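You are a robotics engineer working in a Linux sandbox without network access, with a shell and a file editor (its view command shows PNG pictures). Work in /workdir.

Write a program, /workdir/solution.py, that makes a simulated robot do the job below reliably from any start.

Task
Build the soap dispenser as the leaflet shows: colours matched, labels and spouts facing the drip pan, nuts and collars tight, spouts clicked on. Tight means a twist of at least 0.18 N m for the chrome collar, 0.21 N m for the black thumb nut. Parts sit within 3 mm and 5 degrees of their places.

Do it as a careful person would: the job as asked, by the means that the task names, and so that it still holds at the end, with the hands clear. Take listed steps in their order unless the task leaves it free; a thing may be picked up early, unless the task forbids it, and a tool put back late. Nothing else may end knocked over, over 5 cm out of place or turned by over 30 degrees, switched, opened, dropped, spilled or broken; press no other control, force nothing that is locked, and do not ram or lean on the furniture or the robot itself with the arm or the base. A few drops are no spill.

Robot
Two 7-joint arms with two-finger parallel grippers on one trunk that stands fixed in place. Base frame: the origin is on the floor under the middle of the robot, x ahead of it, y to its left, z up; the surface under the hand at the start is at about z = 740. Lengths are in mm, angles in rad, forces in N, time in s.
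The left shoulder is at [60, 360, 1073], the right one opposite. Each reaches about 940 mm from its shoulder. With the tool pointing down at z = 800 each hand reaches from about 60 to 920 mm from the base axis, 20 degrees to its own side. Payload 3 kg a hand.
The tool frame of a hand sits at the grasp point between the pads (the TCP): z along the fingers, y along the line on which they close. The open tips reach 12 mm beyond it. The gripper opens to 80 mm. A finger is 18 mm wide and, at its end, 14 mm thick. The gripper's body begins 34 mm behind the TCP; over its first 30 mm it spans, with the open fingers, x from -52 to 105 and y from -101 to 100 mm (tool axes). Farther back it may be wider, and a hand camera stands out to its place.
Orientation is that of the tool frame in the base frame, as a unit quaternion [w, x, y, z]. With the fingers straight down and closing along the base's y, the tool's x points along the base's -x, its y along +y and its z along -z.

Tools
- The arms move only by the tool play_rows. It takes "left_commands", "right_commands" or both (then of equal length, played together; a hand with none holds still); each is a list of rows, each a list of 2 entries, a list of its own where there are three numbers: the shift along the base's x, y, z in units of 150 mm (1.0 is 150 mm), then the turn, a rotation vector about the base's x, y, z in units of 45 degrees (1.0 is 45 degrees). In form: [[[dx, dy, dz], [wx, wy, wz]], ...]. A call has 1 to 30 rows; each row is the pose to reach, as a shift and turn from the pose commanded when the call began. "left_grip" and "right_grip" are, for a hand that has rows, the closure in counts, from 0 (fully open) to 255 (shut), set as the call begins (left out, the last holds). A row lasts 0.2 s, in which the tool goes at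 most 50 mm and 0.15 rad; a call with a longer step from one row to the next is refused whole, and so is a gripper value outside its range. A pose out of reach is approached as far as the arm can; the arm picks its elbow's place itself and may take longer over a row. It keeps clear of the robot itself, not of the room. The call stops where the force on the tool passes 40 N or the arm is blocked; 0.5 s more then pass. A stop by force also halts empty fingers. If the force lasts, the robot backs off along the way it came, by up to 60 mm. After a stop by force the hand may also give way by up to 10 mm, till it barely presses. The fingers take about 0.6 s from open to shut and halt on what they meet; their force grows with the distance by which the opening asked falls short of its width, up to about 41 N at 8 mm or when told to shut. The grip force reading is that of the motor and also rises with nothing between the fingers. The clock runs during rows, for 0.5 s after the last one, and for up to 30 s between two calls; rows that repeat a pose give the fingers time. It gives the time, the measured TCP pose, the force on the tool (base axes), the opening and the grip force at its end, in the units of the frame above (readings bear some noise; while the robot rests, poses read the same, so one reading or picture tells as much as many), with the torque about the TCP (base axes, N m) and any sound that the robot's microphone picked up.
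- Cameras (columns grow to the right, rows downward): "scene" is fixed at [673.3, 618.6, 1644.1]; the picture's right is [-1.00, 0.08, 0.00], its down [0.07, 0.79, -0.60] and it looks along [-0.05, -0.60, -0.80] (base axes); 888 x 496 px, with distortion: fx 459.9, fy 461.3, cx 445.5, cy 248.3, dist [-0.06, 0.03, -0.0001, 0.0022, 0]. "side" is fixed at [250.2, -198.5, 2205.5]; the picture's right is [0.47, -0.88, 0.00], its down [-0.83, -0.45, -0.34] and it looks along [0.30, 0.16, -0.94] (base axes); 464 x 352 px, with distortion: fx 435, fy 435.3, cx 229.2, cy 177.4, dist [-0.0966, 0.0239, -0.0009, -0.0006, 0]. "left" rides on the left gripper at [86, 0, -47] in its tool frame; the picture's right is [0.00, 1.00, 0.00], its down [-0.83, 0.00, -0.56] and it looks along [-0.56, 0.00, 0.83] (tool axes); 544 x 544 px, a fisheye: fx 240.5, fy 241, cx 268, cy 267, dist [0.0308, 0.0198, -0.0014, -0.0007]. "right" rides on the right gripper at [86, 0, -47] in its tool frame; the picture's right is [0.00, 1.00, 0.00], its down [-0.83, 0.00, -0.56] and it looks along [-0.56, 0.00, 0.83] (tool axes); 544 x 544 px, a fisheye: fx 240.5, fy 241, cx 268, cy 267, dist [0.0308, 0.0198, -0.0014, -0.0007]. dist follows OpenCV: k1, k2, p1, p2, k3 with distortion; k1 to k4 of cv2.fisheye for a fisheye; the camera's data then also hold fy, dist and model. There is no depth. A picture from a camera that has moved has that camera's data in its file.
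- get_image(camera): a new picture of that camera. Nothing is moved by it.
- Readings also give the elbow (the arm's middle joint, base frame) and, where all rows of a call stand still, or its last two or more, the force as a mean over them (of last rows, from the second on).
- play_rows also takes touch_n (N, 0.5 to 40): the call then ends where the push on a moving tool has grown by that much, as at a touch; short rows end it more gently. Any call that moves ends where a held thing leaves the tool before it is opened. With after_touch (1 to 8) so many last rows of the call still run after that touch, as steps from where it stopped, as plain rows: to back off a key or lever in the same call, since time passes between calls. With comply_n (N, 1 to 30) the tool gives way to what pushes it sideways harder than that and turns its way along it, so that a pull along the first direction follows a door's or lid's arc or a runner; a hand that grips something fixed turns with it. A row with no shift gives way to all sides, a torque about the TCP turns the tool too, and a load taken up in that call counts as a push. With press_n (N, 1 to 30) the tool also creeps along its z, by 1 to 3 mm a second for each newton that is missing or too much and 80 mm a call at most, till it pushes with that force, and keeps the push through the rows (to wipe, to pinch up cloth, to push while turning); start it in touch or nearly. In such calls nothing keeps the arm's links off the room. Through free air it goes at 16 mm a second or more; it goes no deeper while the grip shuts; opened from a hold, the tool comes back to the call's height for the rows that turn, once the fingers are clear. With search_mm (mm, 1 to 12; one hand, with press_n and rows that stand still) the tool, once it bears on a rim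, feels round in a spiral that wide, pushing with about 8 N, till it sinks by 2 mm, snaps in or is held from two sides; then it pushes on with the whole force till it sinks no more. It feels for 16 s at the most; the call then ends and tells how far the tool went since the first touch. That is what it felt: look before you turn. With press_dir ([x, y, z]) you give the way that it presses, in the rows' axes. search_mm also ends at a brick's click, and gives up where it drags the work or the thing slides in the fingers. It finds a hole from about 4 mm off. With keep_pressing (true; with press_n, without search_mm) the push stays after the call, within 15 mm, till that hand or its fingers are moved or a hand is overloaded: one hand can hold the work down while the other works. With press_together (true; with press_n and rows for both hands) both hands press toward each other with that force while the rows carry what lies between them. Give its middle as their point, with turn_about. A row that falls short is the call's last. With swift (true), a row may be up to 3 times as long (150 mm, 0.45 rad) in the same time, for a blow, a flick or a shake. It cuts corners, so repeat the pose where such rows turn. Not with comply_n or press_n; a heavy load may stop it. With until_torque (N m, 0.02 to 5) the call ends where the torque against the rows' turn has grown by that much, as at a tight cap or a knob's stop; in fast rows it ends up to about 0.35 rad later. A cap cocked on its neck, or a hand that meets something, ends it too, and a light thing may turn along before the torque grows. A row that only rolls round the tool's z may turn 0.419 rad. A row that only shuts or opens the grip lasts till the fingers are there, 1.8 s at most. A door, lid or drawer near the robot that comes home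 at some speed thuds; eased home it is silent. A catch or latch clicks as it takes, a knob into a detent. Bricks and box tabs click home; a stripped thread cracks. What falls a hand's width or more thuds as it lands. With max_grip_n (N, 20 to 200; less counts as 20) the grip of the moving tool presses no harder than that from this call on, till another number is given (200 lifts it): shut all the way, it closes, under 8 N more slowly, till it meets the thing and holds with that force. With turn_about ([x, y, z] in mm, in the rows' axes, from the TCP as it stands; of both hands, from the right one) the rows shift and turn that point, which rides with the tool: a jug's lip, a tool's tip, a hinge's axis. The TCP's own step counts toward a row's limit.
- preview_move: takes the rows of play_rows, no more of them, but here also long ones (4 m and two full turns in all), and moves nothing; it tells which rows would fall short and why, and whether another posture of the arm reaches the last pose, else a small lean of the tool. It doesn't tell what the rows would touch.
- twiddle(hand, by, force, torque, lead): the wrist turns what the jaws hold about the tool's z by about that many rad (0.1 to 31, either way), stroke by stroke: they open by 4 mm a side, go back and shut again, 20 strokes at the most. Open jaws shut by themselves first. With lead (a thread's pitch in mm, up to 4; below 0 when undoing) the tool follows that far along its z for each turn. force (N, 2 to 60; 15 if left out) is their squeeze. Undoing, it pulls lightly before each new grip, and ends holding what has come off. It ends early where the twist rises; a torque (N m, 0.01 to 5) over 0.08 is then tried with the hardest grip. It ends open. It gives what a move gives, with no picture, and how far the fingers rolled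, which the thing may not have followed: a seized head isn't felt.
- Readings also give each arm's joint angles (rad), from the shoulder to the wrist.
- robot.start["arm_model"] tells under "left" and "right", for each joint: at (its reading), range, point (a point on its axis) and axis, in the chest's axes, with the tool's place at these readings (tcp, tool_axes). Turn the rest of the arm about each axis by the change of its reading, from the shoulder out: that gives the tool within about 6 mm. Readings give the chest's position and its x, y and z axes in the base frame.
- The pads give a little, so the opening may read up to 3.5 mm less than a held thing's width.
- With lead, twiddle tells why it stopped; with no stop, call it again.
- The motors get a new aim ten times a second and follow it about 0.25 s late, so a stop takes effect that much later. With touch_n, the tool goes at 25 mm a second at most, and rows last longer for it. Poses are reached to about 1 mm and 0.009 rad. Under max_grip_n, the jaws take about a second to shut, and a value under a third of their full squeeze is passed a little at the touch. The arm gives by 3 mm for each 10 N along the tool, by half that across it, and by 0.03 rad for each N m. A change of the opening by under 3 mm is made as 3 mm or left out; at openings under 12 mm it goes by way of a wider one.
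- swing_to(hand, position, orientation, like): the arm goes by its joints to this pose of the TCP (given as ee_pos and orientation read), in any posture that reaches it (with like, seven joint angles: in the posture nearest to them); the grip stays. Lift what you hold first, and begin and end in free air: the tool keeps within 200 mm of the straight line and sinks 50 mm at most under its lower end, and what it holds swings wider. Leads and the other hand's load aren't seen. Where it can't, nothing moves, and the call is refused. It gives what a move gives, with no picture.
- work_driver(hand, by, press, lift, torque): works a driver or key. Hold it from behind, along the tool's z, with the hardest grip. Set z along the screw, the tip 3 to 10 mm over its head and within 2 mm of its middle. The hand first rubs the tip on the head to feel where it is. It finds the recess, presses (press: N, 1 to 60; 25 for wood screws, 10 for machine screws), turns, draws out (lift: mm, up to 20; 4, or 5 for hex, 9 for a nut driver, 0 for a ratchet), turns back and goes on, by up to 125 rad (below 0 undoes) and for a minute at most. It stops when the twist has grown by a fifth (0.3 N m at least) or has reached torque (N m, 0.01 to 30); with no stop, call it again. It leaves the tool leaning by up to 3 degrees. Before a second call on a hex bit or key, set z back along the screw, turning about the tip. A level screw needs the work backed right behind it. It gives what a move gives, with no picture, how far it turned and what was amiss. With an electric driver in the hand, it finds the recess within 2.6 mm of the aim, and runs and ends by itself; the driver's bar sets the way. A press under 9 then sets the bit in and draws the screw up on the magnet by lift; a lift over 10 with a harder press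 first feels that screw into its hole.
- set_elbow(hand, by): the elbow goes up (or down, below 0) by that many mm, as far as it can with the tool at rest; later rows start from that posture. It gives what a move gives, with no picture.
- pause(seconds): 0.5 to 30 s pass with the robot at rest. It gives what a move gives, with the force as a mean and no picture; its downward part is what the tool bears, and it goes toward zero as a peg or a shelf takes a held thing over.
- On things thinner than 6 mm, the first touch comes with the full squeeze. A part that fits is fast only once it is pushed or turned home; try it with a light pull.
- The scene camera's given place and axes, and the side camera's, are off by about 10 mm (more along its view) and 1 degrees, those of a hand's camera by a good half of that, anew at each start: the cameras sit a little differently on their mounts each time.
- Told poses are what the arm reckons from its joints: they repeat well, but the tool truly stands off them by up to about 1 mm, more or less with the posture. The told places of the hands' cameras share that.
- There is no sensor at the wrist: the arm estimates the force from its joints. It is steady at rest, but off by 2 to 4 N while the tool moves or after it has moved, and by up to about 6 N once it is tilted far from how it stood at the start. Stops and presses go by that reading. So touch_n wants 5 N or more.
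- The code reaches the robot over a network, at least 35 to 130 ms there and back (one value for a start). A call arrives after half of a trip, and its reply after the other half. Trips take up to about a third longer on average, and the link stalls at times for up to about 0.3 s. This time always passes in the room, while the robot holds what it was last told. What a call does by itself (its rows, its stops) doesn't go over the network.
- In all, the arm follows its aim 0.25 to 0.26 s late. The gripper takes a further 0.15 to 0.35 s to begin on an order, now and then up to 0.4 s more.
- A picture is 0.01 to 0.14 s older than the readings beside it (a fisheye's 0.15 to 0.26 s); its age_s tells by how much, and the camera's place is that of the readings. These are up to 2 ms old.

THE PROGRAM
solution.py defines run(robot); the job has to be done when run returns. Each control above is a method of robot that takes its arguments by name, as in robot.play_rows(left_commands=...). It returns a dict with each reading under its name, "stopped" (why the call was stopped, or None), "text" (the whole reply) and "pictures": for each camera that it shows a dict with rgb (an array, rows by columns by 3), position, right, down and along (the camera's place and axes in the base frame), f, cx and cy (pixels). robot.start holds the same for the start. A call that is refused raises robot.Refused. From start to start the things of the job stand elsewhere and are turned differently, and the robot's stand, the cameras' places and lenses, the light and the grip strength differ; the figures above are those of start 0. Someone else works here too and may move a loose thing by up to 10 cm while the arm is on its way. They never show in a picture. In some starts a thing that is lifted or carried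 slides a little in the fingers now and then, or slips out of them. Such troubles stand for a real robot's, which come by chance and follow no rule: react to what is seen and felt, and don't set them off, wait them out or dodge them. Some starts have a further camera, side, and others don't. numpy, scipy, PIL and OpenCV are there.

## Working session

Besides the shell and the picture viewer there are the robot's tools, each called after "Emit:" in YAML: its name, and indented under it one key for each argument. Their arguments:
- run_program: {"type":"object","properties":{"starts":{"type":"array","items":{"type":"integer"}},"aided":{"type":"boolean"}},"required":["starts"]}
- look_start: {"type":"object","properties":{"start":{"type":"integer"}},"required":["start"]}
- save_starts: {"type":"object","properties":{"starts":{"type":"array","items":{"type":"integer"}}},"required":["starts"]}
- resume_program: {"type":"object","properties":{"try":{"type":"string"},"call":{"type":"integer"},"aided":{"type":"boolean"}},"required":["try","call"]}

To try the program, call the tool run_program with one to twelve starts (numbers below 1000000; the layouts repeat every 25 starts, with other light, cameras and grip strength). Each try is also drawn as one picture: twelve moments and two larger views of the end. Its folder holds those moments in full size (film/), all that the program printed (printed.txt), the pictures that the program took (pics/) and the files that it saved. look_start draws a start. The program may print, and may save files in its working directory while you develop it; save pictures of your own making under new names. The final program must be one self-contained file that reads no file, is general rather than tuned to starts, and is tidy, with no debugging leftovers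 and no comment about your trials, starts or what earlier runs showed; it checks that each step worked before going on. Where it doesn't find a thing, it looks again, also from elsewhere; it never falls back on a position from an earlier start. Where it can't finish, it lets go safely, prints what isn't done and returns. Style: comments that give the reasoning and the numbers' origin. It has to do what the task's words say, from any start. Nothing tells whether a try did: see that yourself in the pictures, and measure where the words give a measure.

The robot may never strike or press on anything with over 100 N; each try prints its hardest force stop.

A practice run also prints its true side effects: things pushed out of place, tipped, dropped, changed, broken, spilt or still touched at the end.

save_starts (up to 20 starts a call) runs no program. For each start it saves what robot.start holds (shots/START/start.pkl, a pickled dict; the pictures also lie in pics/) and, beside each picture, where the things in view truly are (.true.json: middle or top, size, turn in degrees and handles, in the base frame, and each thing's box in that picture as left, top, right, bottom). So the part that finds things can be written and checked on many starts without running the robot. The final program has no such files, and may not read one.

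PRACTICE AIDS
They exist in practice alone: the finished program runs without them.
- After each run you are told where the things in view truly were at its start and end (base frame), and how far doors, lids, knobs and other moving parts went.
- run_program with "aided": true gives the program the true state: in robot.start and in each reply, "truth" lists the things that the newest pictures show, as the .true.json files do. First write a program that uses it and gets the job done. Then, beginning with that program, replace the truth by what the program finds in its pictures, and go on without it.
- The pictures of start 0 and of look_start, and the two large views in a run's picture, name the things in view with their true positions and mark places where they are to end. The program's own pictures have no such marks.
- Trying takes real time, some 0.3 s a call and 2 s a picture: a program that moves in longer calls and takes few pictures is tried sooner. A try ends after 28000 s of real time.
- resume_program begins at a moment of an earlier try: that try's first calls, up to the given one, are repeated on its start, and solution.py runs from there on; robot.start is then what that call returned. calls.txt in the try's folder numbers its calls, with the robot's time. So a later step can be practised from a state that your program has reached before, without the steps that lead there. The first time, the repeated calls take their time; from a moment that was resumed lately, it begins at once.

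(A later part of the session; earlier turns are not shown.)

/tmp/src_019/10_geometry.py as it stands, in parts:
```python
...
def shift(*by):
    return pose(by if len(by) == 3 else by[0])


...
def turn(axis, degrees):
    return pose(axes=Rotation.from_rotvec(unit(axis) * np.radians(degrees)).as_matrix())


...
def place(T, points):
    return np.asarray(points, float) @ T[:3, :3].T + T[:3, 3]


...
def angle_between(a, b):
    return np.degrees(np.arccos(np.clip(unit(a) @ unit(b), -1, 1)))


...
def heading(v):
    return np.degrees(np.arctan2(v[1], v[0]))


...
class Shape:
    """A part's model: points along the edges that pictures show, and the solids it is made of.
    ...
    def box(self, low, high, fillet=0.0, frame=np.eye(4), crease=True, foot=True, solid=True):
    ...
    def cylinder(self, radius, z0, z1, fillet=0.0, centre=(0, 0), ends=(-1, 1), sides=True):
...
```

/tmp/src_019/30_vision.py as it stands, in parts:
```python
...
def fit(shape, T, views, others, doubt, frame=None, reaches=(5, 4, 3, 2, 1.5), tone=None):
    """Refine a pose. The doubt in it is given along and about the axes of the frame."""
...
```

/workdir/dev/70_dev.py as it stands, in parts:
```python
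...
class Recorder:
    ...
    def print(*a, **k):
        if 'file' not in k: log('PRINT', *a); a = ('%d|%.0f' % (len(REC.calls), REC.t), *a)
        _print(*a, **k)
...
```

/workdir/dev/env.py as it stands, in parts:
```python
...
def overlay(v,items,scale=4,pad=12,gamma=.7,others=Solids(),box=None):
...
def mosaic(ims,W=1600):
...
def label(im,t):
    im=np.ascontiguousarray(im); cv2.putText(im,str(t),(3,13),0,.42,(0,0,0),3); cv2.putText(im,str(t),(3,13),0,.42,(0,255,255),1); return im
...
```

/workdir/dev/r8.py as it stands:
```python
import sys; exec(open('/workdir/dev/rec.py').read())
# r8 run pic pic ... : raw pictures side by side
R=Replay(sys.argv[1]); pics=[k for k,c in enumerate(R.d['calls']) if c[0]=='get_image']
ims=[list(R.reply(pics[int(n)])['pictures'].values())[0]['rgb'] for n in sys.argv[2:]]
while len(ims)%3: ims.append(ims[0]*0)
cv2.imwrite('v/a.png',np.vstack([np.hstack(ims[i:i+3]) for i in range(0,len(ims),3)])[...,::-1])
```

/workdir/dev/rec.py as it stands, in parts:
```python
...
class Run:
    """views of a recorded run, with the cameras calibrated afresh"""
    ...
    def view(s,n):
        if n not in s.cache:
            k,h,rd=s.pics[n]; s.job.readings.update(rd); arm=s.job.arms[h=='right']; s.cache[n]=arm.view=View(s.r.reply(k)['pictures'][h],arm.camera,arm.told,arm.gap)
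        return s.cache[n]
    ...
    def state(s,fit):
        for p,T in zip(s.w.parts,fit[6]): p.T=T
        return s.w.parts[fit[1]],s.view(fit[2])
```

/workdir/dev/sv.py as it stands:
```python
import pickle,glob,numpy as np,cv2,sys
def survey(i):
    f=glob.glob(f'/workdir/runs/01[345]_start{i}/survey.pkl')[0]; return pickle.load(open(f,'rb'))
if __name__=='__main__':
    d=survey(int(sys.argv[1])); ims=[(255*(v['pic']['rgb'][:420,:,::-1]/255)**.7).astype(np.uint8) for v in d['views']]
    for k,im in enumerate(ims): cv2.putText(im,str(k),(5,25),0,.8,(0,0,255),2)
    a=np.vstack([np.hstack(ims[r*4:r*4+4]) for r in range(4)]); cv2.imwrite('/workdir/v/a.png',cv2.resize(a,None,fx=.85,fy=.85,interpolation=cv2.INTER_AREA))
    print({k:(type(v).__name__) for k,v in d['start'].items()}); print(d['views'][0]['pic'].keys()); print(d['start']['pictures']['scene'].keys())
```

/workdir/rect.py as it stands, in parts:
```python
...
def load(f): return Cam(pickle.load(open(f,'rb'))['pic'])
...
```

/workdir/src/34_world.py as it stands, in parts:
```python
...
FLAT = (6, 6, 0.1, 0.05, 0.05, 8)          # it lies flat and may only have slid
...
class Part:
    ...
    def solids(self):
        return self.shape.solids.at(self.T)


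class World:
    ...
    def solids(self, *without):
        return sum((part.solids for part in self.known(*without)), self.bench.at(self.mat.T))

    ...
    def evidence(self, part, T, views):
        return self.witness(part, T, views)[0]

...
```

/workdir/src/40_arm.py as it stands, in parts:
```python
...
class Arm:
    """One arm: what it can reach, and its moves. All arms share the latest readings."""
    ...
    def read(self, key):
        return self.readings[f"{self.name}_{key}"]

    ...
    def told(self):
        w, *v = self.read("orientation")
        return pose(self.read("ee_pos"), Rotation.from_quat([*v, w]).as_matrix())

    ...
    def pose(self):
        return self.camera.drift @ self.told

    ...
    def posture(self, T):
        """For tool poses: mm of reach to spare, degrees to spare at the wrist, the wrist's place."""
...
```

```bash
cd /workdir && n=$(grep -n "did not get there" runs/020_start4/log.txt | head -1 | cut -d: -f1); sed -n "$((n-12)),$((n+4))p" runs/020_start4/log.txt | cut -c1-190; echo; sed -n 127,150p runs/020_start17/log.txt | cut -c1-190
```

```text
245|651   fit <genexpr> gspout e0.23 d -0.0,-0.6,2.2 r -4.2,-2.4,-0.8 tru 0.0,0.7,-3.5 pic 81
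245|651   fit <genexpr> gspout e0.16 d -0.3,-0.6,3.9 r -2.4,-1.4,-0.5 tru -0.2,1.2,-4.2 pic 81
245|651   fit <genexpr> gspout e0.24 d -0.2,-1.0,4.4 r 1.3,0.7,-0.1 tru -0.8,2.1,-3.8 pic 81
245|651   fit <genexpr> gspout e0.27 d -0.2,-1.0,4.6 r 1.9,1.1,0.2 tru -1.3,2.5,-3.0 pic 81
245|651   fit <genexpr> gspout e0.27 d -0.2,-1.0,4.4 r 1.9,1.1,0.2 tru -1.8,2.9,-1.9 pic 81
246|652     l line 2 637.2,74.2,789.6 d -0.3,0.1,-0.7 a0.5 F -0.9,0.9,0.1 Mz0.06 j-0.208 q0.6,1.5,0.2,-0.6 g67.8/20  
247|654     l line 6 635.7,74.8,785.6 d -1.8,0.7,24.3 a0.5 F -1.4,0.1,1.1 Mz-0.11 j-0.225 q0.6,1.5,0.2,-0.7 g67.8/20  
248|655     l lower 1 635.0,74.7,809.3 d -0.7,-0.1,-0.1 a0.5 F -1.8,0.4,-0.1 Mz-0.06 j-0.265 q0.6,1.5,0.2,-0.7 g67.8/20  
249|656     l grip 1 635.1,74.6,809.3 d 0.1,-0.1,-0.0 a0.1 F -1.8,0.3,-0.2 Mz-0.06 j-0.265 q0.6,1.5,0.2,-0.7 g79.8/0  
250|658     l line 6 635.8,75.7,874.3 d 0.7,1.1,0.0 a0.1 F -1.9,0.2,-0.5 Mz-0.13 j-0.351 q0.6,1.5,0.1,-0.7 g79.8/0  
250|658 INSPECT gspout
252|661     l travel 31 637.1,74.1,900.0 d 0.5,-9.9,83.5 a157.6 F -1.6,0.3,1.2 Mz-0.11 j-0.499 q0.6,1.5,0.4,-1.0 g79.8/0  
252|661 EXP trouble the left hand did not get there (None)
252|661 LET_GO 
252|661 INSPECT gspout
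253|662     l travel 28 638.5,73.4,900.4 d 1.9,-10.6,83.9 a155.4 F -1.8,0.7,0.4 Mz-0.20 j-0.538 q0.6,1.5,0.5,-1.1 g79.8/0  
253|662 EXP trouble the left hand did not get there (None)

110|227 PLAN ospout 749.6,-274.2,759.7 t0  right lean 0>0 w24/40 final cost 1.1
111|234     r travel 30 772.3,-274.1,832.5 d -0.3,0.0,-0.0 a0.3 F 1.0,-3.0,0.5 Mz0.12 j-0.234 q0.1,0.8,0.0,-0.0 g39.4/0  
112|234   fit approach ospout e0.73 d -0.0,-0.1,0.2 r -0.0,0.0,-0.0 tru 0.4,-0.7,-1.0 pic 29
113|235     r line 1 772.5,-274.0,824.9 d -0.1,0.2,0.2 a0.4 F 0.2,-3.1,1.2 Mz-0.22 j-0.229 q0.1,0.8,0.0,-0.0 g39.4/0  
114|238     r line 12 772.7,-274.1,767.5 d 0.1,0.1,-0.2 a0.3 F 0.1,-1.5,0.1 Mz0.09 j-0.227 q0.1,0.9,0.0,-0.0 g39.4/0  
115|239     r grip 1 772.7,-274.3,767.6 d 0.0,-0.2,0.1 a0.6 F 0.2,-2.0,0.9 Mz0.04 j-0.234 q0.1,0.9,0.0,-0.0 g23.0/41  
116|240     r line 1 772.8,-274.7,785.8 d 0.1,-0.4,-0.3 a0.1 F 1.6,-2.9,0.4 Mz-0.06 j-0.234 q0.1,0.9,0.0,-0.0 g23.0/41  
117|243     r travel 10 783.9,-60.2,939.5 d -0.1,0.1,0.4 a0.6 F 0.3,-2.1,0.2 Mz0.00 j0.051 q0.4,0.9,0.0,-0.0 g23.0/41  
118|243   fit <genexpr> ospout e0.15 d 0.1,-0.0,-0.3 r 0.6,-1.5,0.0 tru -0.2,-3.0,0.4 pic 30
118|243   fit <genexpr> ospout e0.19 d 0.2,0.0,-0.2 r 0.5,-1.3,0.0 tru -0.2,-1.9,0.4 pic 30
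118|243   fit <genexpr> ospout e0.47 d 0.0,-0.1,-1.2 r 1.4,-3.6,0.1 tru 0.1,-0.6,1.4 pic 30
118|243   fit <genexpr> ospout e0.55 d -0.1,0.2,0.1 r 0.2,-0.7,-0.1 tru 0.2,0.3,0.0 pic 30
118|243   fit <genexpr> ospout e0.42 d 0.3,0.1,1.9 r -1.0,2.6,0.0 tru -0.2,1.6,-1.7 pic 30
118|243   fit <genexpr> ospout e0.12 d 0.1,0.0,-0.8 r 0.9,-2.3,0.1 tru -0.1,2.9,0.9 pic 30
118|243   fit <genexpr> ospout e0.09 d 0.0,0.1,0.0 r 0.3,-0.8,-0.0 tru -0.2,4.0,0.1 pic 30
118|243   base check_host e0.52 d -0.3,0.2 r0.14 782.6,-59.6 pic 30
118|243   fit check_host oflask e0.56 d 0.0,0.2,0.0 r -0.0,-0.0,-0.0 tru -0.9,0.1,-0.5 pic 30
119|244     r line 1 784.2,-60.3,935.4 d 0.2,-0.2,0.3 a0.5 F 1.0,-1.4,1.3 Mz-0.06 j0.063 q0.4,0.9,0.0,-0.0 g23.0/41  
120|245     r line 3 784.1,-59.9,924.0 d 0.1,0.2,-0.1 a0.2 F 0.0,-3.8,1.8 Mz0.01 j0.058 q0.4,1.0,0.0,-0.0 g23.0/41  
121|248     r snap 11 785.5,-59.4,911.6 d 1.5,0.7,1.5 a0.3 F 0.5,-2.9,1.7 Mz-0.01 j0.059 q0.4,1.0,0.0,-0.0 g23.0/41 11 (right hand): the force on the tool changed by as much as 
122|250     r snap 8 782.9,-60.2,911.0 d -1.1,-0.1,0.9 a0.4 F 4.2,-1.0,3.6 Mz-0.02 j0.065 q0.4,1.0,0.0,-0.0 g23.0/41  
123|251     r line 2 783.0,-60.5,938.1 d -1.0,-0.4,-1.0 a0.7 F 2.1,-2.0,1.4 Mz-0.02 j0.056 q0.4,1.0,0.1,-0.0 g23.0/42  
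123|251 LET_GO 
124|254     r travel 13 772.9,-274.2,796.4 d 0.2,-0.0,0.3 a0.1 F 0.6,-2.8,0.7 Mz0.00 j-0.225 q0.1,0.9,0.0,-0.0 g23.0/41  
```

```bash
cd /workdir && sed -n 100,126p runs/020_start17/log.txt | grep -v "r roll\|r grip" | cut -c1-190; grep -n "snap" runs/020_start17/log.txt | cut -c1-220; grep -n "check_host oflask\|measure_hosts oflask" runs/020_start17/log.txt | cut -c1-150 | head -5; grep "snap\|check_host oflask" runs/020_start16/log.txt | cut -c1-220; python dev/r8.py 020_start17 29 30 31 32 33 34
```

```text
87|176 TIGHTEN collar
88|180     l travel 17 519.7,670.5,1029.4 d -0.3,0.5,-0.6 a0.3 F 0.1,-2.6,-2.0 Mz0.06 j-0.607 q-0.3,0.1,-0.3,0.0 g46.6/0  
89|187     r travel 28 783.6,-60.2,927.2 d -0.3,0.1,0.2 a0.3 F 1.2,-4.4,2.4 Mz-0.07 j-2.815 q0.1,1.0,0.5,-0.4 g45.9/0  
91|190     r line 11 784.3,-60.0,876.9 d 0.4,0.3,-0.1 a0.2 F -0.6,-3.0,1.9 Mz0.09 j-2.812 q0.1,1.1,0.5,-0.4 g45.9/0  
95|197 TWIST 247 -0.02
100|208 TWIST 248 0.01
105|218 TWIST 247 0.28
109|226 TWIST 12 0.26
110|227     r line 3 784.4,-60.3,926.8 d 0.5,-0.3,0.2 a0.1 F 1.2,-0.6,0.1 Mz-0.10 j-2.604 q0.1,1.0,0.5,-0.4 g43.5/0  
146:121|248     r snap 11 785.5,-59.4,911.6 d 1.5,0.7,1.5 a0.3 F 0.5,-2.9,1.7 Mz-0.01 j0.059 q0.4,1.0,0.0,-0.0 g23.0/41 11 (right hand): the force on the tool changed by as much as 
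147:122|250     r snap 8 782.9,-60.2,911.0 d -1.1,-0.1,0.9 a0.4 F 4.2,-1.0,3.6 Mz-0.02 j0.065 q0.4,1.0,0.0,-0.0 g23.0/41  
238:198|393     r snap 11 784.0,-59.2,909.2 d 0.5,0.5,-0.6 a0.4 F 0.2,-2.8,-0.3 Mz-0.21 j0.063 q0.4,1.0,0.0,-0.0 g23.0/41  
239:199|395     r snap 7 783.9,-59.6,910.0 d 0.4,0.1,0.2 a0.3 F 1.4,-2.0,-0.3 Mz-0.09 j0.065 q0.4,1.0,0.0,-0.0 g23.0/40  
301:257|499     r snap 11 781.7,-59.3,908.9 d -0.2,0.1,-0.6 a0.4 F 0.8,-1.8,-0.2 Mz-0.05 j0.787 q0.3,1.0,0.1,-0.1 g22.8/41  
302:258|501     r snap 7 782.3,-59.7,909.7 d 0.4,-0.3,0.2 a0.3 F 0.2,-2.1,0.2 Mz0.03 j0.780 q0.3,1.0,0.1,-0.1 g23.0/41  
367:320|613     r snap 11 780.3,-59.9,909.3 d -0.3,-0.1,0.1 a0.5 F 0.8,-2.4,0.5 Mz-0.20 j0.461 q0.3,0.9,0.1,-0.1 g23.1/41  
368:321|615     r snap 8 780.6,-60.0,909.5 d -0.0,-0.2,0.3 a0.4 F 2.6,-0.7,0.8 Mz-0.04 j0.457 q0.3,0.9,0.1,-0.1 g23.1/41  
431:380|721     r snap 11 782.3,-60.3,909.8 d -0.2,-0.8,0.8 a0.3 F 0.2,-2.4,1.7 Mz-0.09 j-2.787 q-0.2,1.1,1.0,-1.0 g22.8/42  
432:381|724     r snap 8 782.8,-58.9,908.4 d 0.3,0.6,-0.6 a0.2 F 0.6,-3.1,2.1 Mz-0.09 j-2.789 q-0.2,1.2,1.0,-1.0 g22.8/41  
509:454|872     r snap 11 781.2,-59.6,911.1 d -0.5,0.1,0.1 a0.2 F 1.6,-2.9,0.3 Mz-0.14 j0.091 q0.3,1.0,0.1,-0.1 g23.0/41  
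510:455|874     r snap 8 781.6,-59.6,911.3 d -0.1,0.1,0.3 a0.3 F -0.2,-3.4,0.0 Mz-0.10 j0.082 q0.3,1.0,0.1,-0.1 g23.0/41  
575:517|985     r snap 11 778.1,-60.9,911.7 d -0.1,-0.0,0.2 a0.2 F 0.3,-3.3,0.7 Mz-0.08 j-0.033 q0.4,0.7,-0.0,0.0 g23.0/41  
576:518|987     r snap 8 778.6,-61.2,911.5 d 0.4,-0.3,0.0 a0.6 F 1.3,-1.0,-0.3 Mz-0.15 j-0.021 q0.4,0.7,-0.0,0.0 g23.0/41  
639:576|1090     r snap 11 780.5,-59.6,913.8 d 0.1,0.0,1.0 a0.5 F 0.2,-1.3,-0.5 Mz-0.14 j0.426 q0.6,0.8,-0.3,0.1 g23.0/41  
640:577|1093     r snap 8 780.2,-59.5,912.3 d -0.2,0.1,-0.5 a0.2 F 1.1,-2.5,-0.9 Mz-0.24 j0.422 q0.6,0.8,-0.3,0.1 g23.0/41  
74:65|138   fit check_host oflask e0.59 d 0.1,-0.1,0.0 r 0.0,-0.0,0.1 tru 0.3,-0.7,-0.5 pic 23
92:80|168   fit check_host oflask e0.67 d 1.2,-1.0,0.0 r -0.0,0.0,0.1 tru -0.9,0.3,-0.5 pic 26
143:118|243   fit check_host oflask e0.56 d 0.0,0.2,0.0 r -0.0,-0.0,-0.0 tru -0.9,0.1,-0.5 pic 30
186:167|320   fit measure_hosts oflask e-0.02 d -0.5,0.3,-0.1 r -0.0,0.0,0.8 tru 62.4,2.6,-19.4 pic 49
235:195|388   fit check_host oflask e0.18 d 0.1,-0.1,0.0 r -0.0,0.0,-0.1 tru 62.3,2.8,-19.4 pic 57
66|138   fit check_host oflask e0.62 d 0.2,-1.4,-0.0 r 0.0,-0.0,0.0 tru -0.1,2.1,-0.6 pic 23
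80|162   fit check_host oflask e0.56 d 1.0,1.0,0.0 r -0.0,0.0,-0.3 tru -1.1,1.1,-0.6 pic 26
151|272   fit check_host oflask e0.67 d 0.1,0.3,0.0 r 0.0,-0.0,-0.0 tru -1.2,0.8,-0.6 pic 32
154|277     r snap 11 784.4,-60.0,910.2 d 0.4,0.5,0.5 a0.2 F -0.8,1.4,2.6 Mz-0.06 j0.864 q0.2,1.0,0.3,-0.3 g23.1/29  snap
191|343     r snapped 2 919.7,-142.1,959.8 d -0.4,0.4,-0.2 a0.1 F -1.4,1.2,0.5 Mz-0.34 j0.410 q0.2,1.2,0.2,-0.4 g40.2/0  
192|344     r snapped 2 921.2,-142.2,960.2 d 0.2,0.0,0.2 a0.1 F -0.5,-0.4,-0.3 Mz-0.17 j0.403 q0.2,1.2,0.2,-0.4 g40.2/0  
193|345     r snapped 2 921.2,-142.4,960.3 d -0.8,-0.4,0.3 a0.1 F -0.5,-0.4,-0.2 Mz-0.16 j0.403 q0.2,1.2,0.2,-0.4 g40.2/0  
194|346     r snapped 2 922.7,-140.9,959.3 d -0.3,0.8,-0.7 a0.4 F -0.4,1.2,-0.2 Mz-0.14 j0.358 q0.2,1.3,0.2,-0.3 g40.2/0  
195|347     r snapped 2 923.7,-142.4,960.5 d -0.3,-0.9,0.5 a0.2 F 0.2,0.5,0.2 Mz-0.12 j0.360 q0.2,1.3,0.2,-0.3 g40.2/0  
196|348     r snapped 2 924.0,-142.3,960.1 d -0.9,-1.0,0.1 a0.2 F -1.1,0.0,-0.5 Mz-0.24 j0.360 q0.2,1.3,0.1,-0.3 g40.2/0  
197|349     r snapped 2 923.3,-142.2,959.8 d -2.6,-1.2,-0.2 a0.3 F -1.1,0.9,1.8 Mz-0.21 j0.351 q0.2,1.3,0.2,-0.3 g40.2/0  
```

View /workdir/v/a.png

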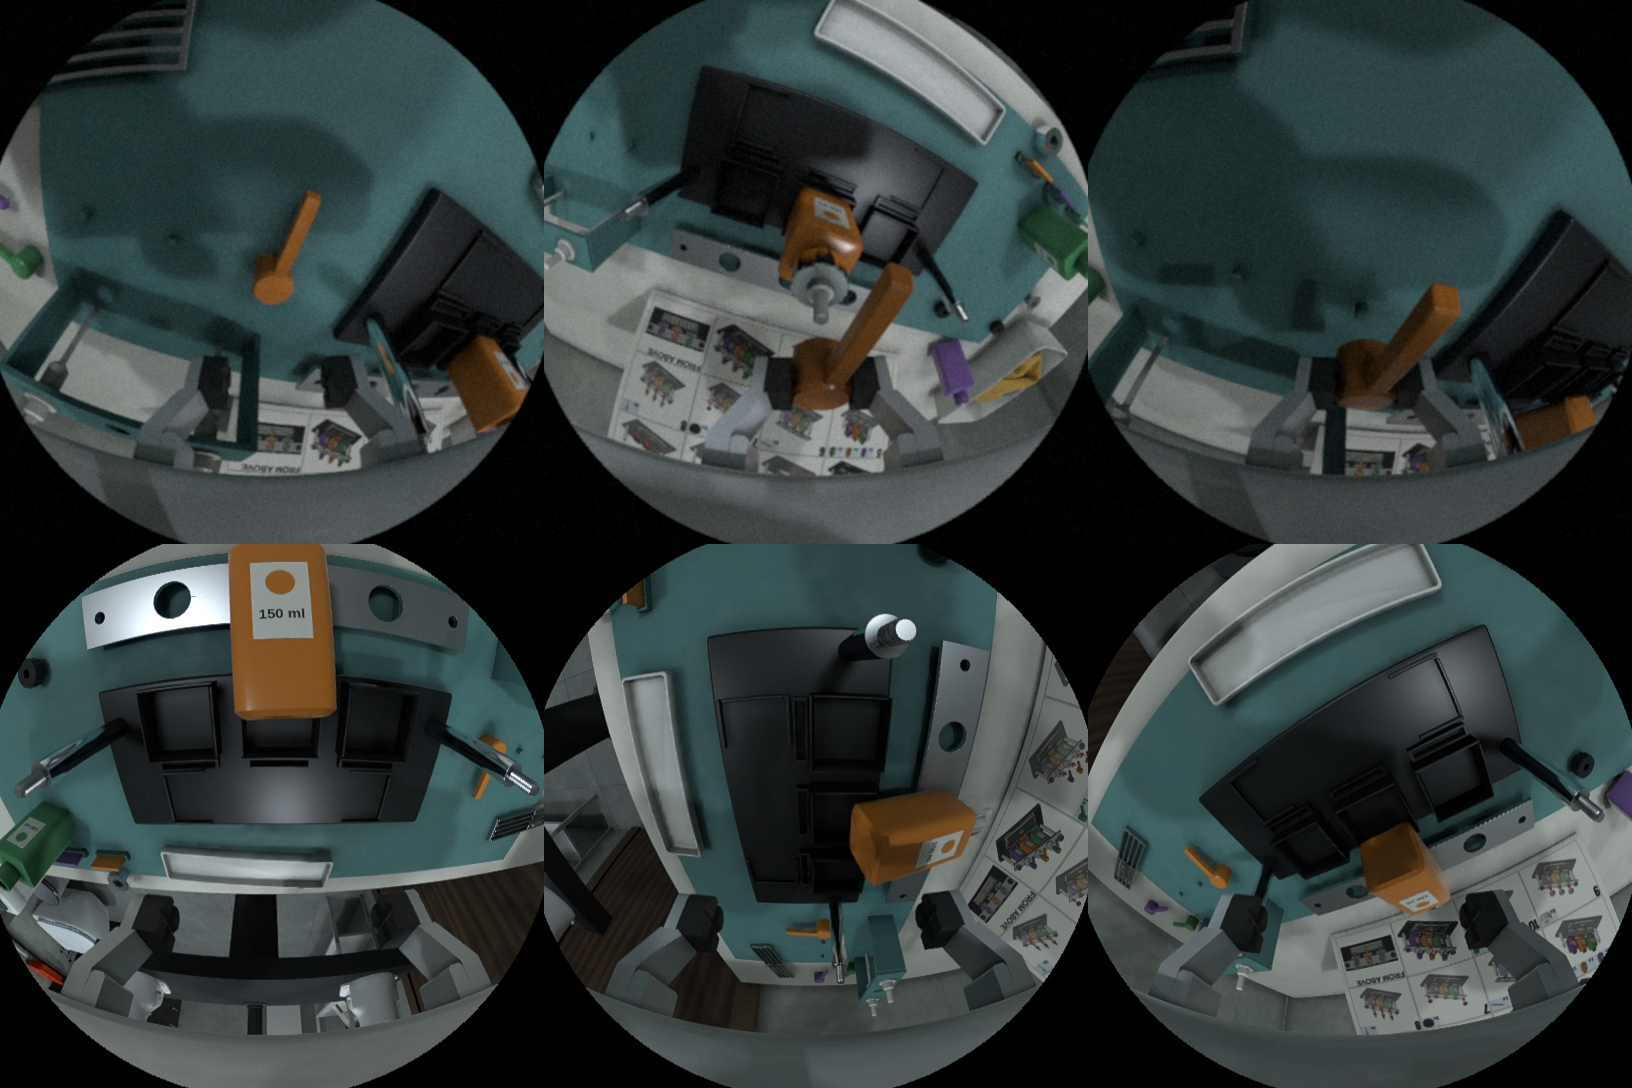

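```bash
cd /workdir && cat > /tmp/t.py <<'EOF'
import pickle
d=pickle.load(open('runs/020_start4/rec.pkl','rb'))
for k in (243,246,250,251,252):
    n,a,r=d['calls'][k]
    print(k,n,len(a.get('left_commands',[])),r['left_ee_pos'],r['left_orientation'],r['left_joint angles'],r['left_elbow'],r['right_ee_pos'],[l for l in r['text'].split('\n') if not l.startswith(('left_','right_','chest','t:'))])
print(d['start']['arm_model']['left']['range'])
EOF
python /tmp/t.py; cat dev/v1.py | head -30
```

```text
243 play_rows 23 [636.2, 75.4, 797.8] [-0.326, 0.427, 0.801, 0.264] [0.485, 1.262, 0.269, 0.799, -0.66, 1.894, -0.251] [338.1, 189.0, 1093.0] [519.8, -529.9, 1029.9] ["left joints allow a turn about the tool's z of: [3.491, -2.443]"]
246 play_rows 6 [635.6, 74.6, 784.4] [-0.321, 0.361, 0.821, 0.303] [0.585, 1.524, 0.182, 0.356, -0.653, 2.065, -0.225] [318.0, 171.0, 1007.0] [519.7, -529.8, 1029.9] ['left hand out of reach, approached as far as the arm can: row 2 (row 2: the arm is stretched; short by 5.0 mm and 0.0 rad)', "left joints allow a turn about the tool's z of: [3.491, -2.269]"]
250 play_rows 30 [637.0, 73.9, 899.0] [-0.333, 0.417, 0.802, 0.269] [0.604, 1.503, 0.429, 0.112, -0.951, 2.285, -0.499] [304.1, 149.8, 1020.1] [519.8, -529.8, 1029.9] ['left hand out of reach, approached as far as the arm can: row 4 (row 4: joint 4 at its end (1 is at the shoulder); short by 3.0 mm and 0.14 rad)', "left joints allow a turn about the tool's z of: [3.142, -2.443]"]
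251 play_rows 1 [637.0, 73.9, 898.8] [-0.333, 0.416, 0.802, 0.269] [0.604, 1.503, 0.429, 0.11, -0.951, 2.285, -0.499] [304.1, 149.8, 1020.1] [519.8, -529.8, 1029.9] ["left joints allow a turn about the tool's z of: [3.142, -2.443]"]
252 play_rows 28 [638.4, 73.2, 899.2] [-0.335, 0.434, 0.796, 0.257] [0.595, 1.506, 0.546, 0.105, -1.056, 2.285, -0.538] [300.9, 145.0, 1023.2] [519.7, -529.8, 1029.9] ['left hand out of reach, approached as far as the arm can: row 1 (row 1: joint 4 at its end (1 is at the shoulder); short by 2.0 mm and 0.087 rad)', "left joints allow a turn about the tool's z of: [2.967, -2.618]"]
[[-2.86234, 2.86234], [-1.72788, 1.72788], [-2.86234, 2.86234], [0.10472, 3.03687], [-2.86234, 2.86234], [-0.57596, 3.12414], [-3.64774, 2.07694]]
# overlay of logged fits: run pic...
exec(open('/workdir/dev/rec.py').read())
R=Run(sys.argv[1]); ims=[]
for n in map(int,sys.argv[2:]):
    f=[f for f in R.fits if f[2]==n and f[0]!='check_host'][-1]; p,v=R.state(f)
    for T,t in((f[3],'guess'),(f[4],'fit')): ims.append(label(overlay(v,[(p.shape,T)],380,others=R.w.solids(p),pad=25),'%d %s %s %s'%(n,f[0],p.name,t)))
cv2.imwrite('v/a.png',mosaic(ims,1560))
```

```bash
cd /workdir && cat > /tmp/t.py <<'EOF'
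exec(open('/workdir/dev/env.py').read())
d=pickle.load(open('runs/020_start4/rec.pkl','rb')); st=d['start']
for k in (243,245,246,247,249,250):
    n,a,r=d['calls'][k]; rd=dict(st); rd.update(r); arm=Arm(None,rd,'left',st['arm_model']['left'])
    print(k,arm.told[:3,3],arm.told[:3,2],[np.round(v,1) for v in arm.posture(arm.told)],r['left_joint angles'],r['left_elbow'],np.round(a['left_commands'][-1][0],3)*150)
print(arm.shoulder)
EOF
python /tmp/t.py; grep -n "^24[3-5]|" runs/020_start4/log.txt | cut -c1-170 | head
```

```text
243 [636.2  75.4 797.8] [-0.3   0.7  -0.65] [np.float64(11.8), np.float64(126.3), array([629.7, -50.2, 984.3])] [0.485, 1.262, 0.269, 0.799, -0.66, 1.894, -0.251] [338.1, 189.0, 1093.0] [-86.1 -61.8  11.7]
245 [637.1  74.  788.4] [-0.31  0.73 -0.61] [np.float64(0.6), np.float64(116.4), array([633.7, -60.3, 968.8])] [0.578, 1.473, 0.173, 0.436, -0.637, 2.04, -0.208] [322.0, 172.0, 1023.0] [ 1.2 -1.5 -8.7]
246 [635.6  74.6 784.4] [-0.31  0.73 -0.61] [np.float64(1.5), np.float64(116.4), array([632.6, -59.2, 965.2])] [0.585, 1.524, 0.182, 0.356, -0.653, 2.065, -0.225] [318.0, 171.0, 1007.0] [  0.3   -0.   -28.35]
247 [634.9  74.5 808.1] [-0.32  0.73 -0.61] [np.float64(3.5), np.float64(116.3), array([632.9, -60.6, 987.9])] [0.599, 1.541, 0.175, 0.269, -0.661, 2.131, -0.265] [315.2, 169.0, 1001.1] [ 0.    0.   23.85]
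249 [635.7  75.5 873.1] [-0.31  0.73 -0.61] [np.float64(8.8), np.float64(116.4), array([ 630.7,  -62.7, 1050.5])] [0.62, 1.513, 0.148, 0.157, -0.679, 2.248, -0.351] [313.9, 164.0, 1010.0] [ 0.    0.   64.95]
250 [637.   73.9 899. ] [-0.31  0.71 -0.63] [np.float64(11.7), np.float64(124.7), array([ 629.9,  -59.3, 1080.1])] [0.604, 1.503, 0.429, 0.112, -0.951, 2.285, -0.499] [304.1, 149.8, 1020.1] [  0.75   8.25 -57.9 ]
[  59.9  360.  1073. ]
348:243|645     l line 1 722.5,137.3,786.9 d -0.1,-0.0,-0.6 a0.1 F -1.0,0.5,1.6 Mz0.02 j1.857 q0.3,0.9,0.1,-0.2 g67.8/20  
349:243|645 EXP picked gap 67.8
350:244|651     l travel 23 636.3,75.6,799.0 d -0.2,0.2,0.4 a0.5 F -2.0,0.5,0.7 Mz-0.28 j-0.251 q0.5,1.3,0.3,-0.7 g67.8/20  
351:245|651   fit <genexpr> gspout e0.44 d 0.2,-0.9,1.8 r -2.9,-1.7,-0.9 tru 0.5,-0.2,-5.2 pic 81
352:245|651   fit <genexpr> gspout e0.29 d 0.0,-0.7,2.2 r -3.7,-2.1,-0.8 tru 0.4,0.2,-4.5 pic 81
353:245|651   fit <genexpr> gspout e0.23 d -0.0,-0.6,2.2 r -4.2,-2.4,-0.8 tru 0.0,0.7,-3.5 pic 81
354:245|651   fit <genexpr> gspout e0.16 d -0.3,-0.6,3.9 r -2.4,-1.4,-0.5 tru -0.2,1.2,-4.2 pic 81
355:245|651   fit <genexpr> gspout e0.24 d -0.2,-1.0,4.4 r 1.3,0.7,-0.1 tru -0.8,2.1,-3.8 pic 81
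356:245|651   fit <genexpr> gspout e0.27 d -0.2,-1.0,4.6 r 1.9,1.1,0.2 tru -1.3,2.5,-3.0 pic 81
357:245|651   fit <genexpr> gspout e0.27 d -0.2,-1.0,4.4 r 1.9,1.1,0.2 tru -1.8,2.9,-1.9 pic 81
```

```bash
cd /workdir && cat dev/rec.py; grep "fit approach" runs/020_start6/log.txt | cut -c1-110 | head -12;  grep "fit approach" runs/020_start5/log.txt | cut -c1-110 | head -12
```

```text
import os; os.chdir('/workdir')
exec(open('/workdir/dev/env.py').read().replace('[1-5]*','[1-6]*'))
class Replay:
    """gives the recorded replies in order"""
    class Refused(Exception): pass
    def __init__(s,name):
        s.d=pickle.load(open(glob.glob(f'runs/{name}/rec.pkl')[0],'rb')); s.start=s.d['start']; s.k=0
    def reply(s,k):
        r=s.d['calls'][k][2]
        if isinstance(r,dict) and r.get('pictures'): r=dict(r,pictures={c:dict(p,rgb=cv2.imdecode(p['rgb'],1)) for c,p in r['pictures'].items()})
        return r
    def __getattr__(s,name):
        def call(**k):
            while s.d['calls'][s.k][0]!=name: s.k+=1
            s.k+=1; return s.reply(s.k-1)
        return call
class Run:
    """views of a recorded run, with the cameras calibrated afresh"""
    def __init__(s,name):
        s.r=r=Replay(name); s.job=j=Job(r); s.w=j.world; s.fits=r.d['fits']; s.pics=[]; rd=dict(r.start); s.cache={}
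        for k,(n,kw,q) in enumerate(r.d['calls']):
            if n=='get_image': s.pics.append((k,kw['camera'],dict(rd)))
            elif isinstance(q,dict): rd.update(q)
        f=f'runs/{name}/cal.pkl'
        if os.path.exists(f) and not os.environ.get('RECAL'):
            cams,s.w.mat.T,s.base=pickle.load(open(f,'rb'))
            for a,c in zip(j.arms,cams): a.camera.__dict__.update(c)
        else:
            j.search_table=lambda v:None; j.travel=lambda *a,**k:None; cnt=itertools.count()
            j.look=lambda arm,T=None,gap=None:s.view(next(cnt)); j.begin(); s.base=s.w.base.T
            pickle.dump(([a.camera.__dict__ for a in j.arms],s.w.mat.T,s.base),open(f,'wb'))
    def view(s,n):
        if n not in s.cache:
            k,h,rd=s.pics[n]; s.job.readings.update(rd); arm=s.job.arms[h=='right']; s.cache[n]=arm.view=View(s.r.reply(k)['pictures'][h],arm.camera,arm.told,arm.gap)
        return s.cache[n]
    def truth(s,n): return s.r.d['calls'][s.pics[n][0]][2].get('truth')
    def state(s,fit):
        for p,T in zip(s.w.parts,fit[6]): p.T=T
        return s.w.parts[fit[1]],s.view(fit[2])
41|89   fit approach pspout e0.43 d -0.1,-0.2,0.1 r -0.0,-0.0,-0.7  pic 18
61|141   fit approach pspout e0.41 d 0.0,-0.1,0.3 r 0.0,0.0,-0.1  pic 23
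82|200   fit approach pspout e0.43 d 0.2,-0.0,0.4 r 0.0,0.0,0.1  pic 28
103|258   fit approach pspout e0.48 d 0.1,0.1,0.3 r -0.0,-0.0,-0.2  pic 33
127|324   fit approach pspout e0.46 d -0.1,-0.0,0.2 r 0.0,-0.0,-0.0  pic 38
145|375   fit approach pspout e0.46 d 0.5,0.3,0.2 r 0.0,-0.0,0.3  pic 43
164|422   fit approach pspout e0.42 d -0.3,-0.3,-0.0 r -0.0,0.0,-0.1  pic 48
185|476   fit approach pspout e0.52 d -0.1,-0.1,-0.0 r -0.0,-0.0,-0.1  pic 53
208|535   fit approach pspout e0.45 d 0.0,-0.1,0.4 r 0.0,0.0,-0.1  pic 58
230|591   fit approach pspout e0.50 d 0.0,0.0,0.0 r -0.0,-0.0,-0.1  pic 63
252|646   fit approach pspout e0.43 d -0.1,-0.1,0.2 r 0.0,0.0,-0.1  pic 68
358|1061   fit approach pspout e0.26 d -2.0,1.1,0.0 r 0.0,0.0,-6.0  pic 105
41|89   fit approach gspout e0.62 d -0.3,0.0,-0.1 r -0.0,0.0,0.9 tru 0.3,0.4,-0.3 pic 18
61|135   fit approach gspout e0.57 d 0.1,-0.0,0.1 r 0.0,-0.0,-0.1 tru -0.1,0.4,-0.5 pic 23
81|180   fit approach gspout e0.56 d 0.1,-0.0,0.2 r 0.0,-0.0,-0.2 tru 0.0,-0.2,-0.7 pic 28
101|222   fit approach gspout e0.55 d 0.1,-0.0,0.2 r 0.0,-0.0,0.0 tru -0.4,-0.2,-0.5 pic 33
121|267   fit approach gspout e0.58 d 0.1,-0.0,0.2 r 0.0,-0.0,0.0 tru 0.3,-0.2,-0.7 pic 38
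141|312   fit approach gspout e0.54 d 0.1,-0.0,0.2 r 0.0,-0.0,-0.1 tru -0.2,0.5,-0.4 pic 43
161|357   fit approach gspout e0.55 d 0.1,-0.1,0.1 r 0.0,-0.0,-0.1 tru -0.3,0.3,-0.7 pic 48
181|402   fit approach gspout e0.52 d -0.0,0.0,0.1 r 0.0,-0.0,-0.1 tru -0.3,0.4,-0.5 pic 53
200|452   fit approach gspout e0.57 d 0.0,0.0,0.2 r 0.0,-0.0,0.1 tru -0.2,-0.3,-1.0 pic 58
222|508   fit approach gspout e0.60 d 0.1,-0.0,0.3 r -0.0,0.0,0.2 tru 0.2,-0.1,-1.4 pic 63
244|567   fit approach gspout e0.54 d -0.1,-0.1,0.1 r -0.0,-0.0,-0.0 tru 0.1,1.0,-0.8 pic 68
267|633   fit approach gspout e0.50 d 0.3,0.1,0.4 r 0.0,0.0,0.1 tru 0.0,-0.1,-0.6 pic 73
```

```bash
cd /workdir && cat > dev/s9.py <<'EOF'
exec(open('/workdir/dev/rec.py').read())
ims=[]
for run,ns in (('020_start5',(23,28,58,63)),('020_start6',(23,33,43))):
    R=Run(run)
    for n in ns:
        f=[f for f in R.fits if f[2]==n and f[0]=='approach'][-1]; p,v=R.state(f)
        for m in (n-3,n-2) if n in (23,63) else (n-1,):
            ims.append(label(overlay(R.view(m),[(p.shape,f[4])],390,others=R.w.solids(p),pad=10),'%s %d t%.0f'%(run[-1],m,angle_between(f[4][:3,2],Z))))
cv2.imwrite('v/a.png',mosaic(ims,1590))
EOF
python dev/s9.py
```

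```text
(no output)
```

View /workdir/v/a.png

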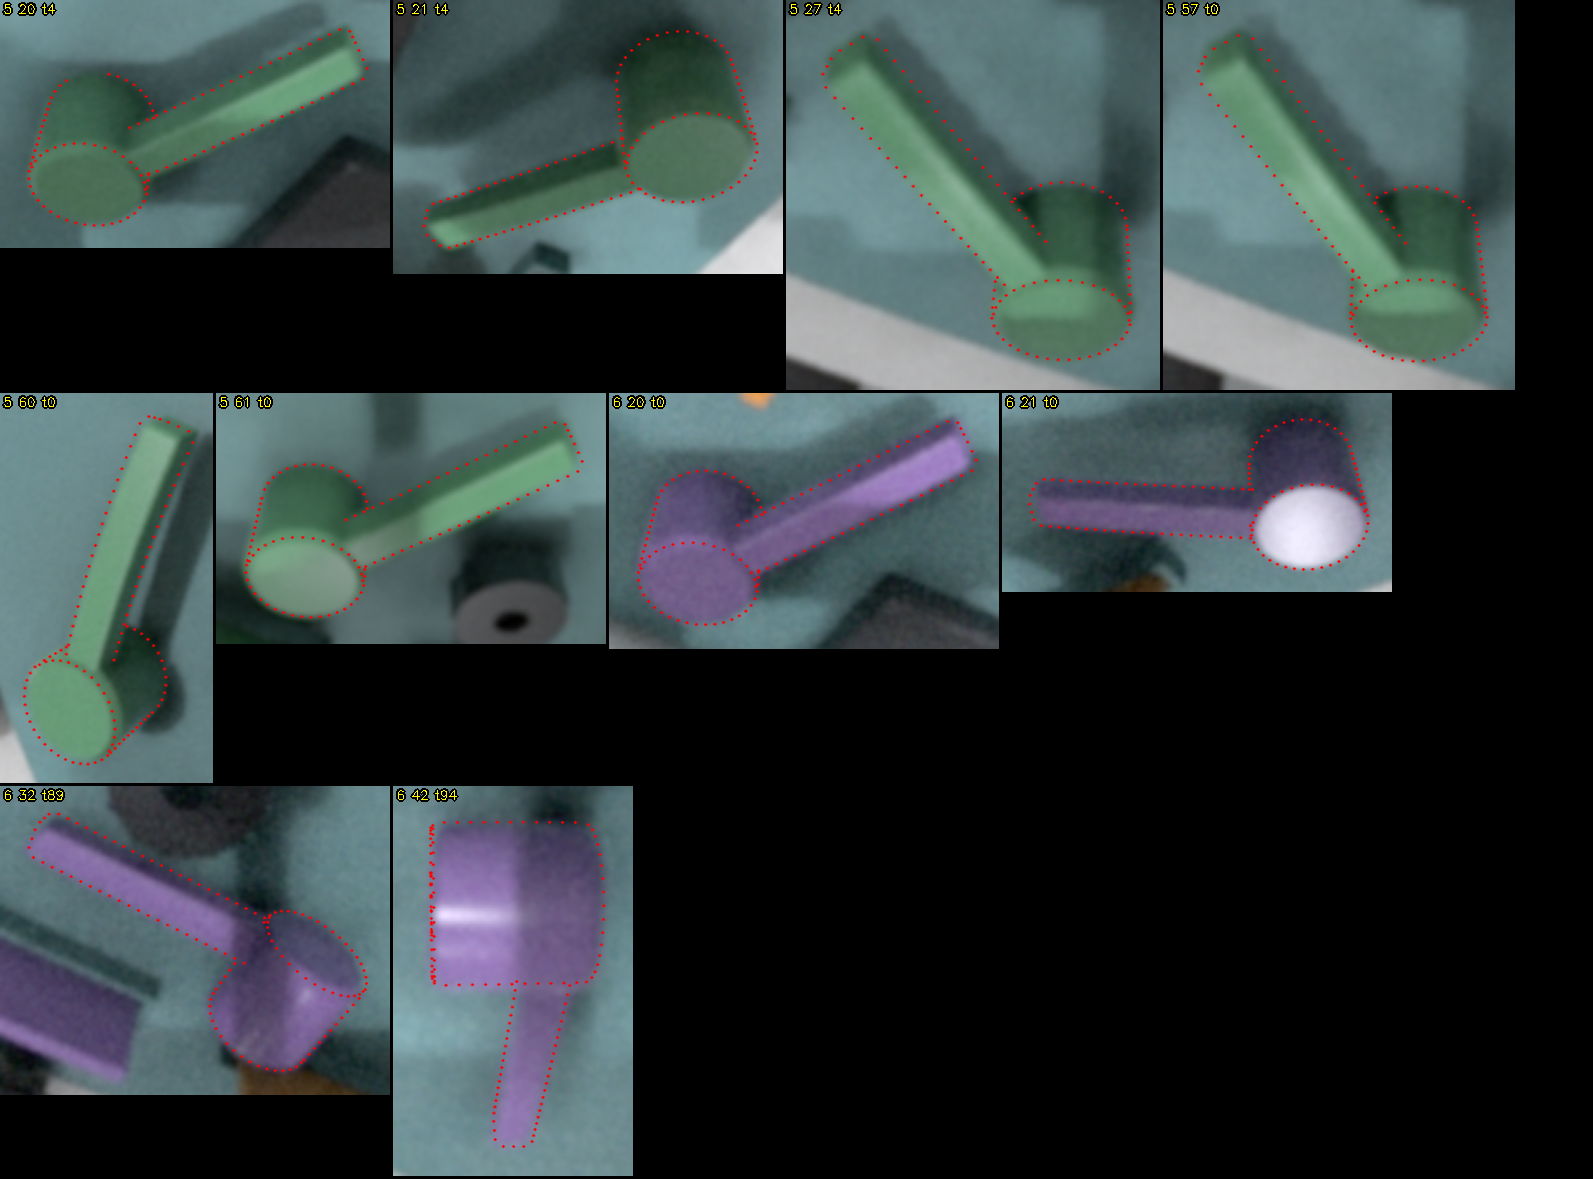

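```bash
cd /workdir && cat > dev/s9.py <<'EOF'
exec(open('/workdir/dev/rec.py').read())
def shape(q):
    r,h,L,w,t,z0,a,f=q; s=Shape(1.5); s.cylinder(r,0,h,1); s.box((-L,-w/2,-t/2),(-10,w/2,t/2),f,shift(0,0,z0)@turn(Y,-a),crease=False); return s
cases=[]
for run in ('020_start5','020_start6','020_start20','020_start19','020_start3'):
    R=Run(run); k=0
    for f in R.fits:
        if f[0]=='approach' and f[5]>.4 and 'spout' in R.w.parts[f[1]].name and f[4][2,2]>.99 and f[2]>20 and k<4:
            p,v=R.state(f); T=f[4]; T=pose([*place(T,(0,0,15))[:2],748],turn(Z,heading(T[:3,0]))[:3,:3]); k+=1
            cases.append([T,[R.view(f[2]-m) for m in range(4)],R.w.solids(p),p.tone])
def score(q,refit=True):
    s=shape(q); tot=0
    for c in cases:
        T=fit(s,c[0],c[1],c[2],FLAT,reaches=(3,2,1.5)) if refit else c[0]
        a,w=np.sum([v.evidence(s,T,c[2],c[3]) for v in c[1]],0); tot+=a/(w+3)
    return tot/len(cases)
q=np.array([11.75,23,57.5,7.6,7,18.6,3.5,.5]); best=score(q); print(len(cases),best,flush=True)
for a,z in ((5,19),(6.5,19.3),(8,19.6),(8,20.3),(9.5,20.3)):
    p=q.copy(); p[6]=a; p[5]=z; e=score(p); print(a,z,'%.3f'%e,flush=True)
    if e>best: best,qb=e,p
q=qb
for step in (1,.5,.5):
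    for i,d in enumerate((.3,.5,.6,.6,.6,.5,.8,.5)):
        for sg in (1,-1):
            p=q.copy(); p[i]+=sg*d*step
            if i==6: p[5]+=sg*d*step*.4
            if p[7]>=0 and (e:=score(p))>best: best,q=e,p; break
    print(q,'%.3f'%best,flush=True)
EOF
time python dev/s9.py
```

```text
20 0.5507170957265461
5 19 0.532
6.5 19.3 0.492
8 19.6 0.452
8 20.3 0.493
9.5 20.3 0.444Traceback (most recent call last):
  File "/workdir/dev/s9.py", line 21, in <module>
    q=qb
      ^^
NameError: name 'qb' is not defined. Did you mean: 'q'?

real	0m27.885s
user	0m31.781s
sys	0m1.302s
```

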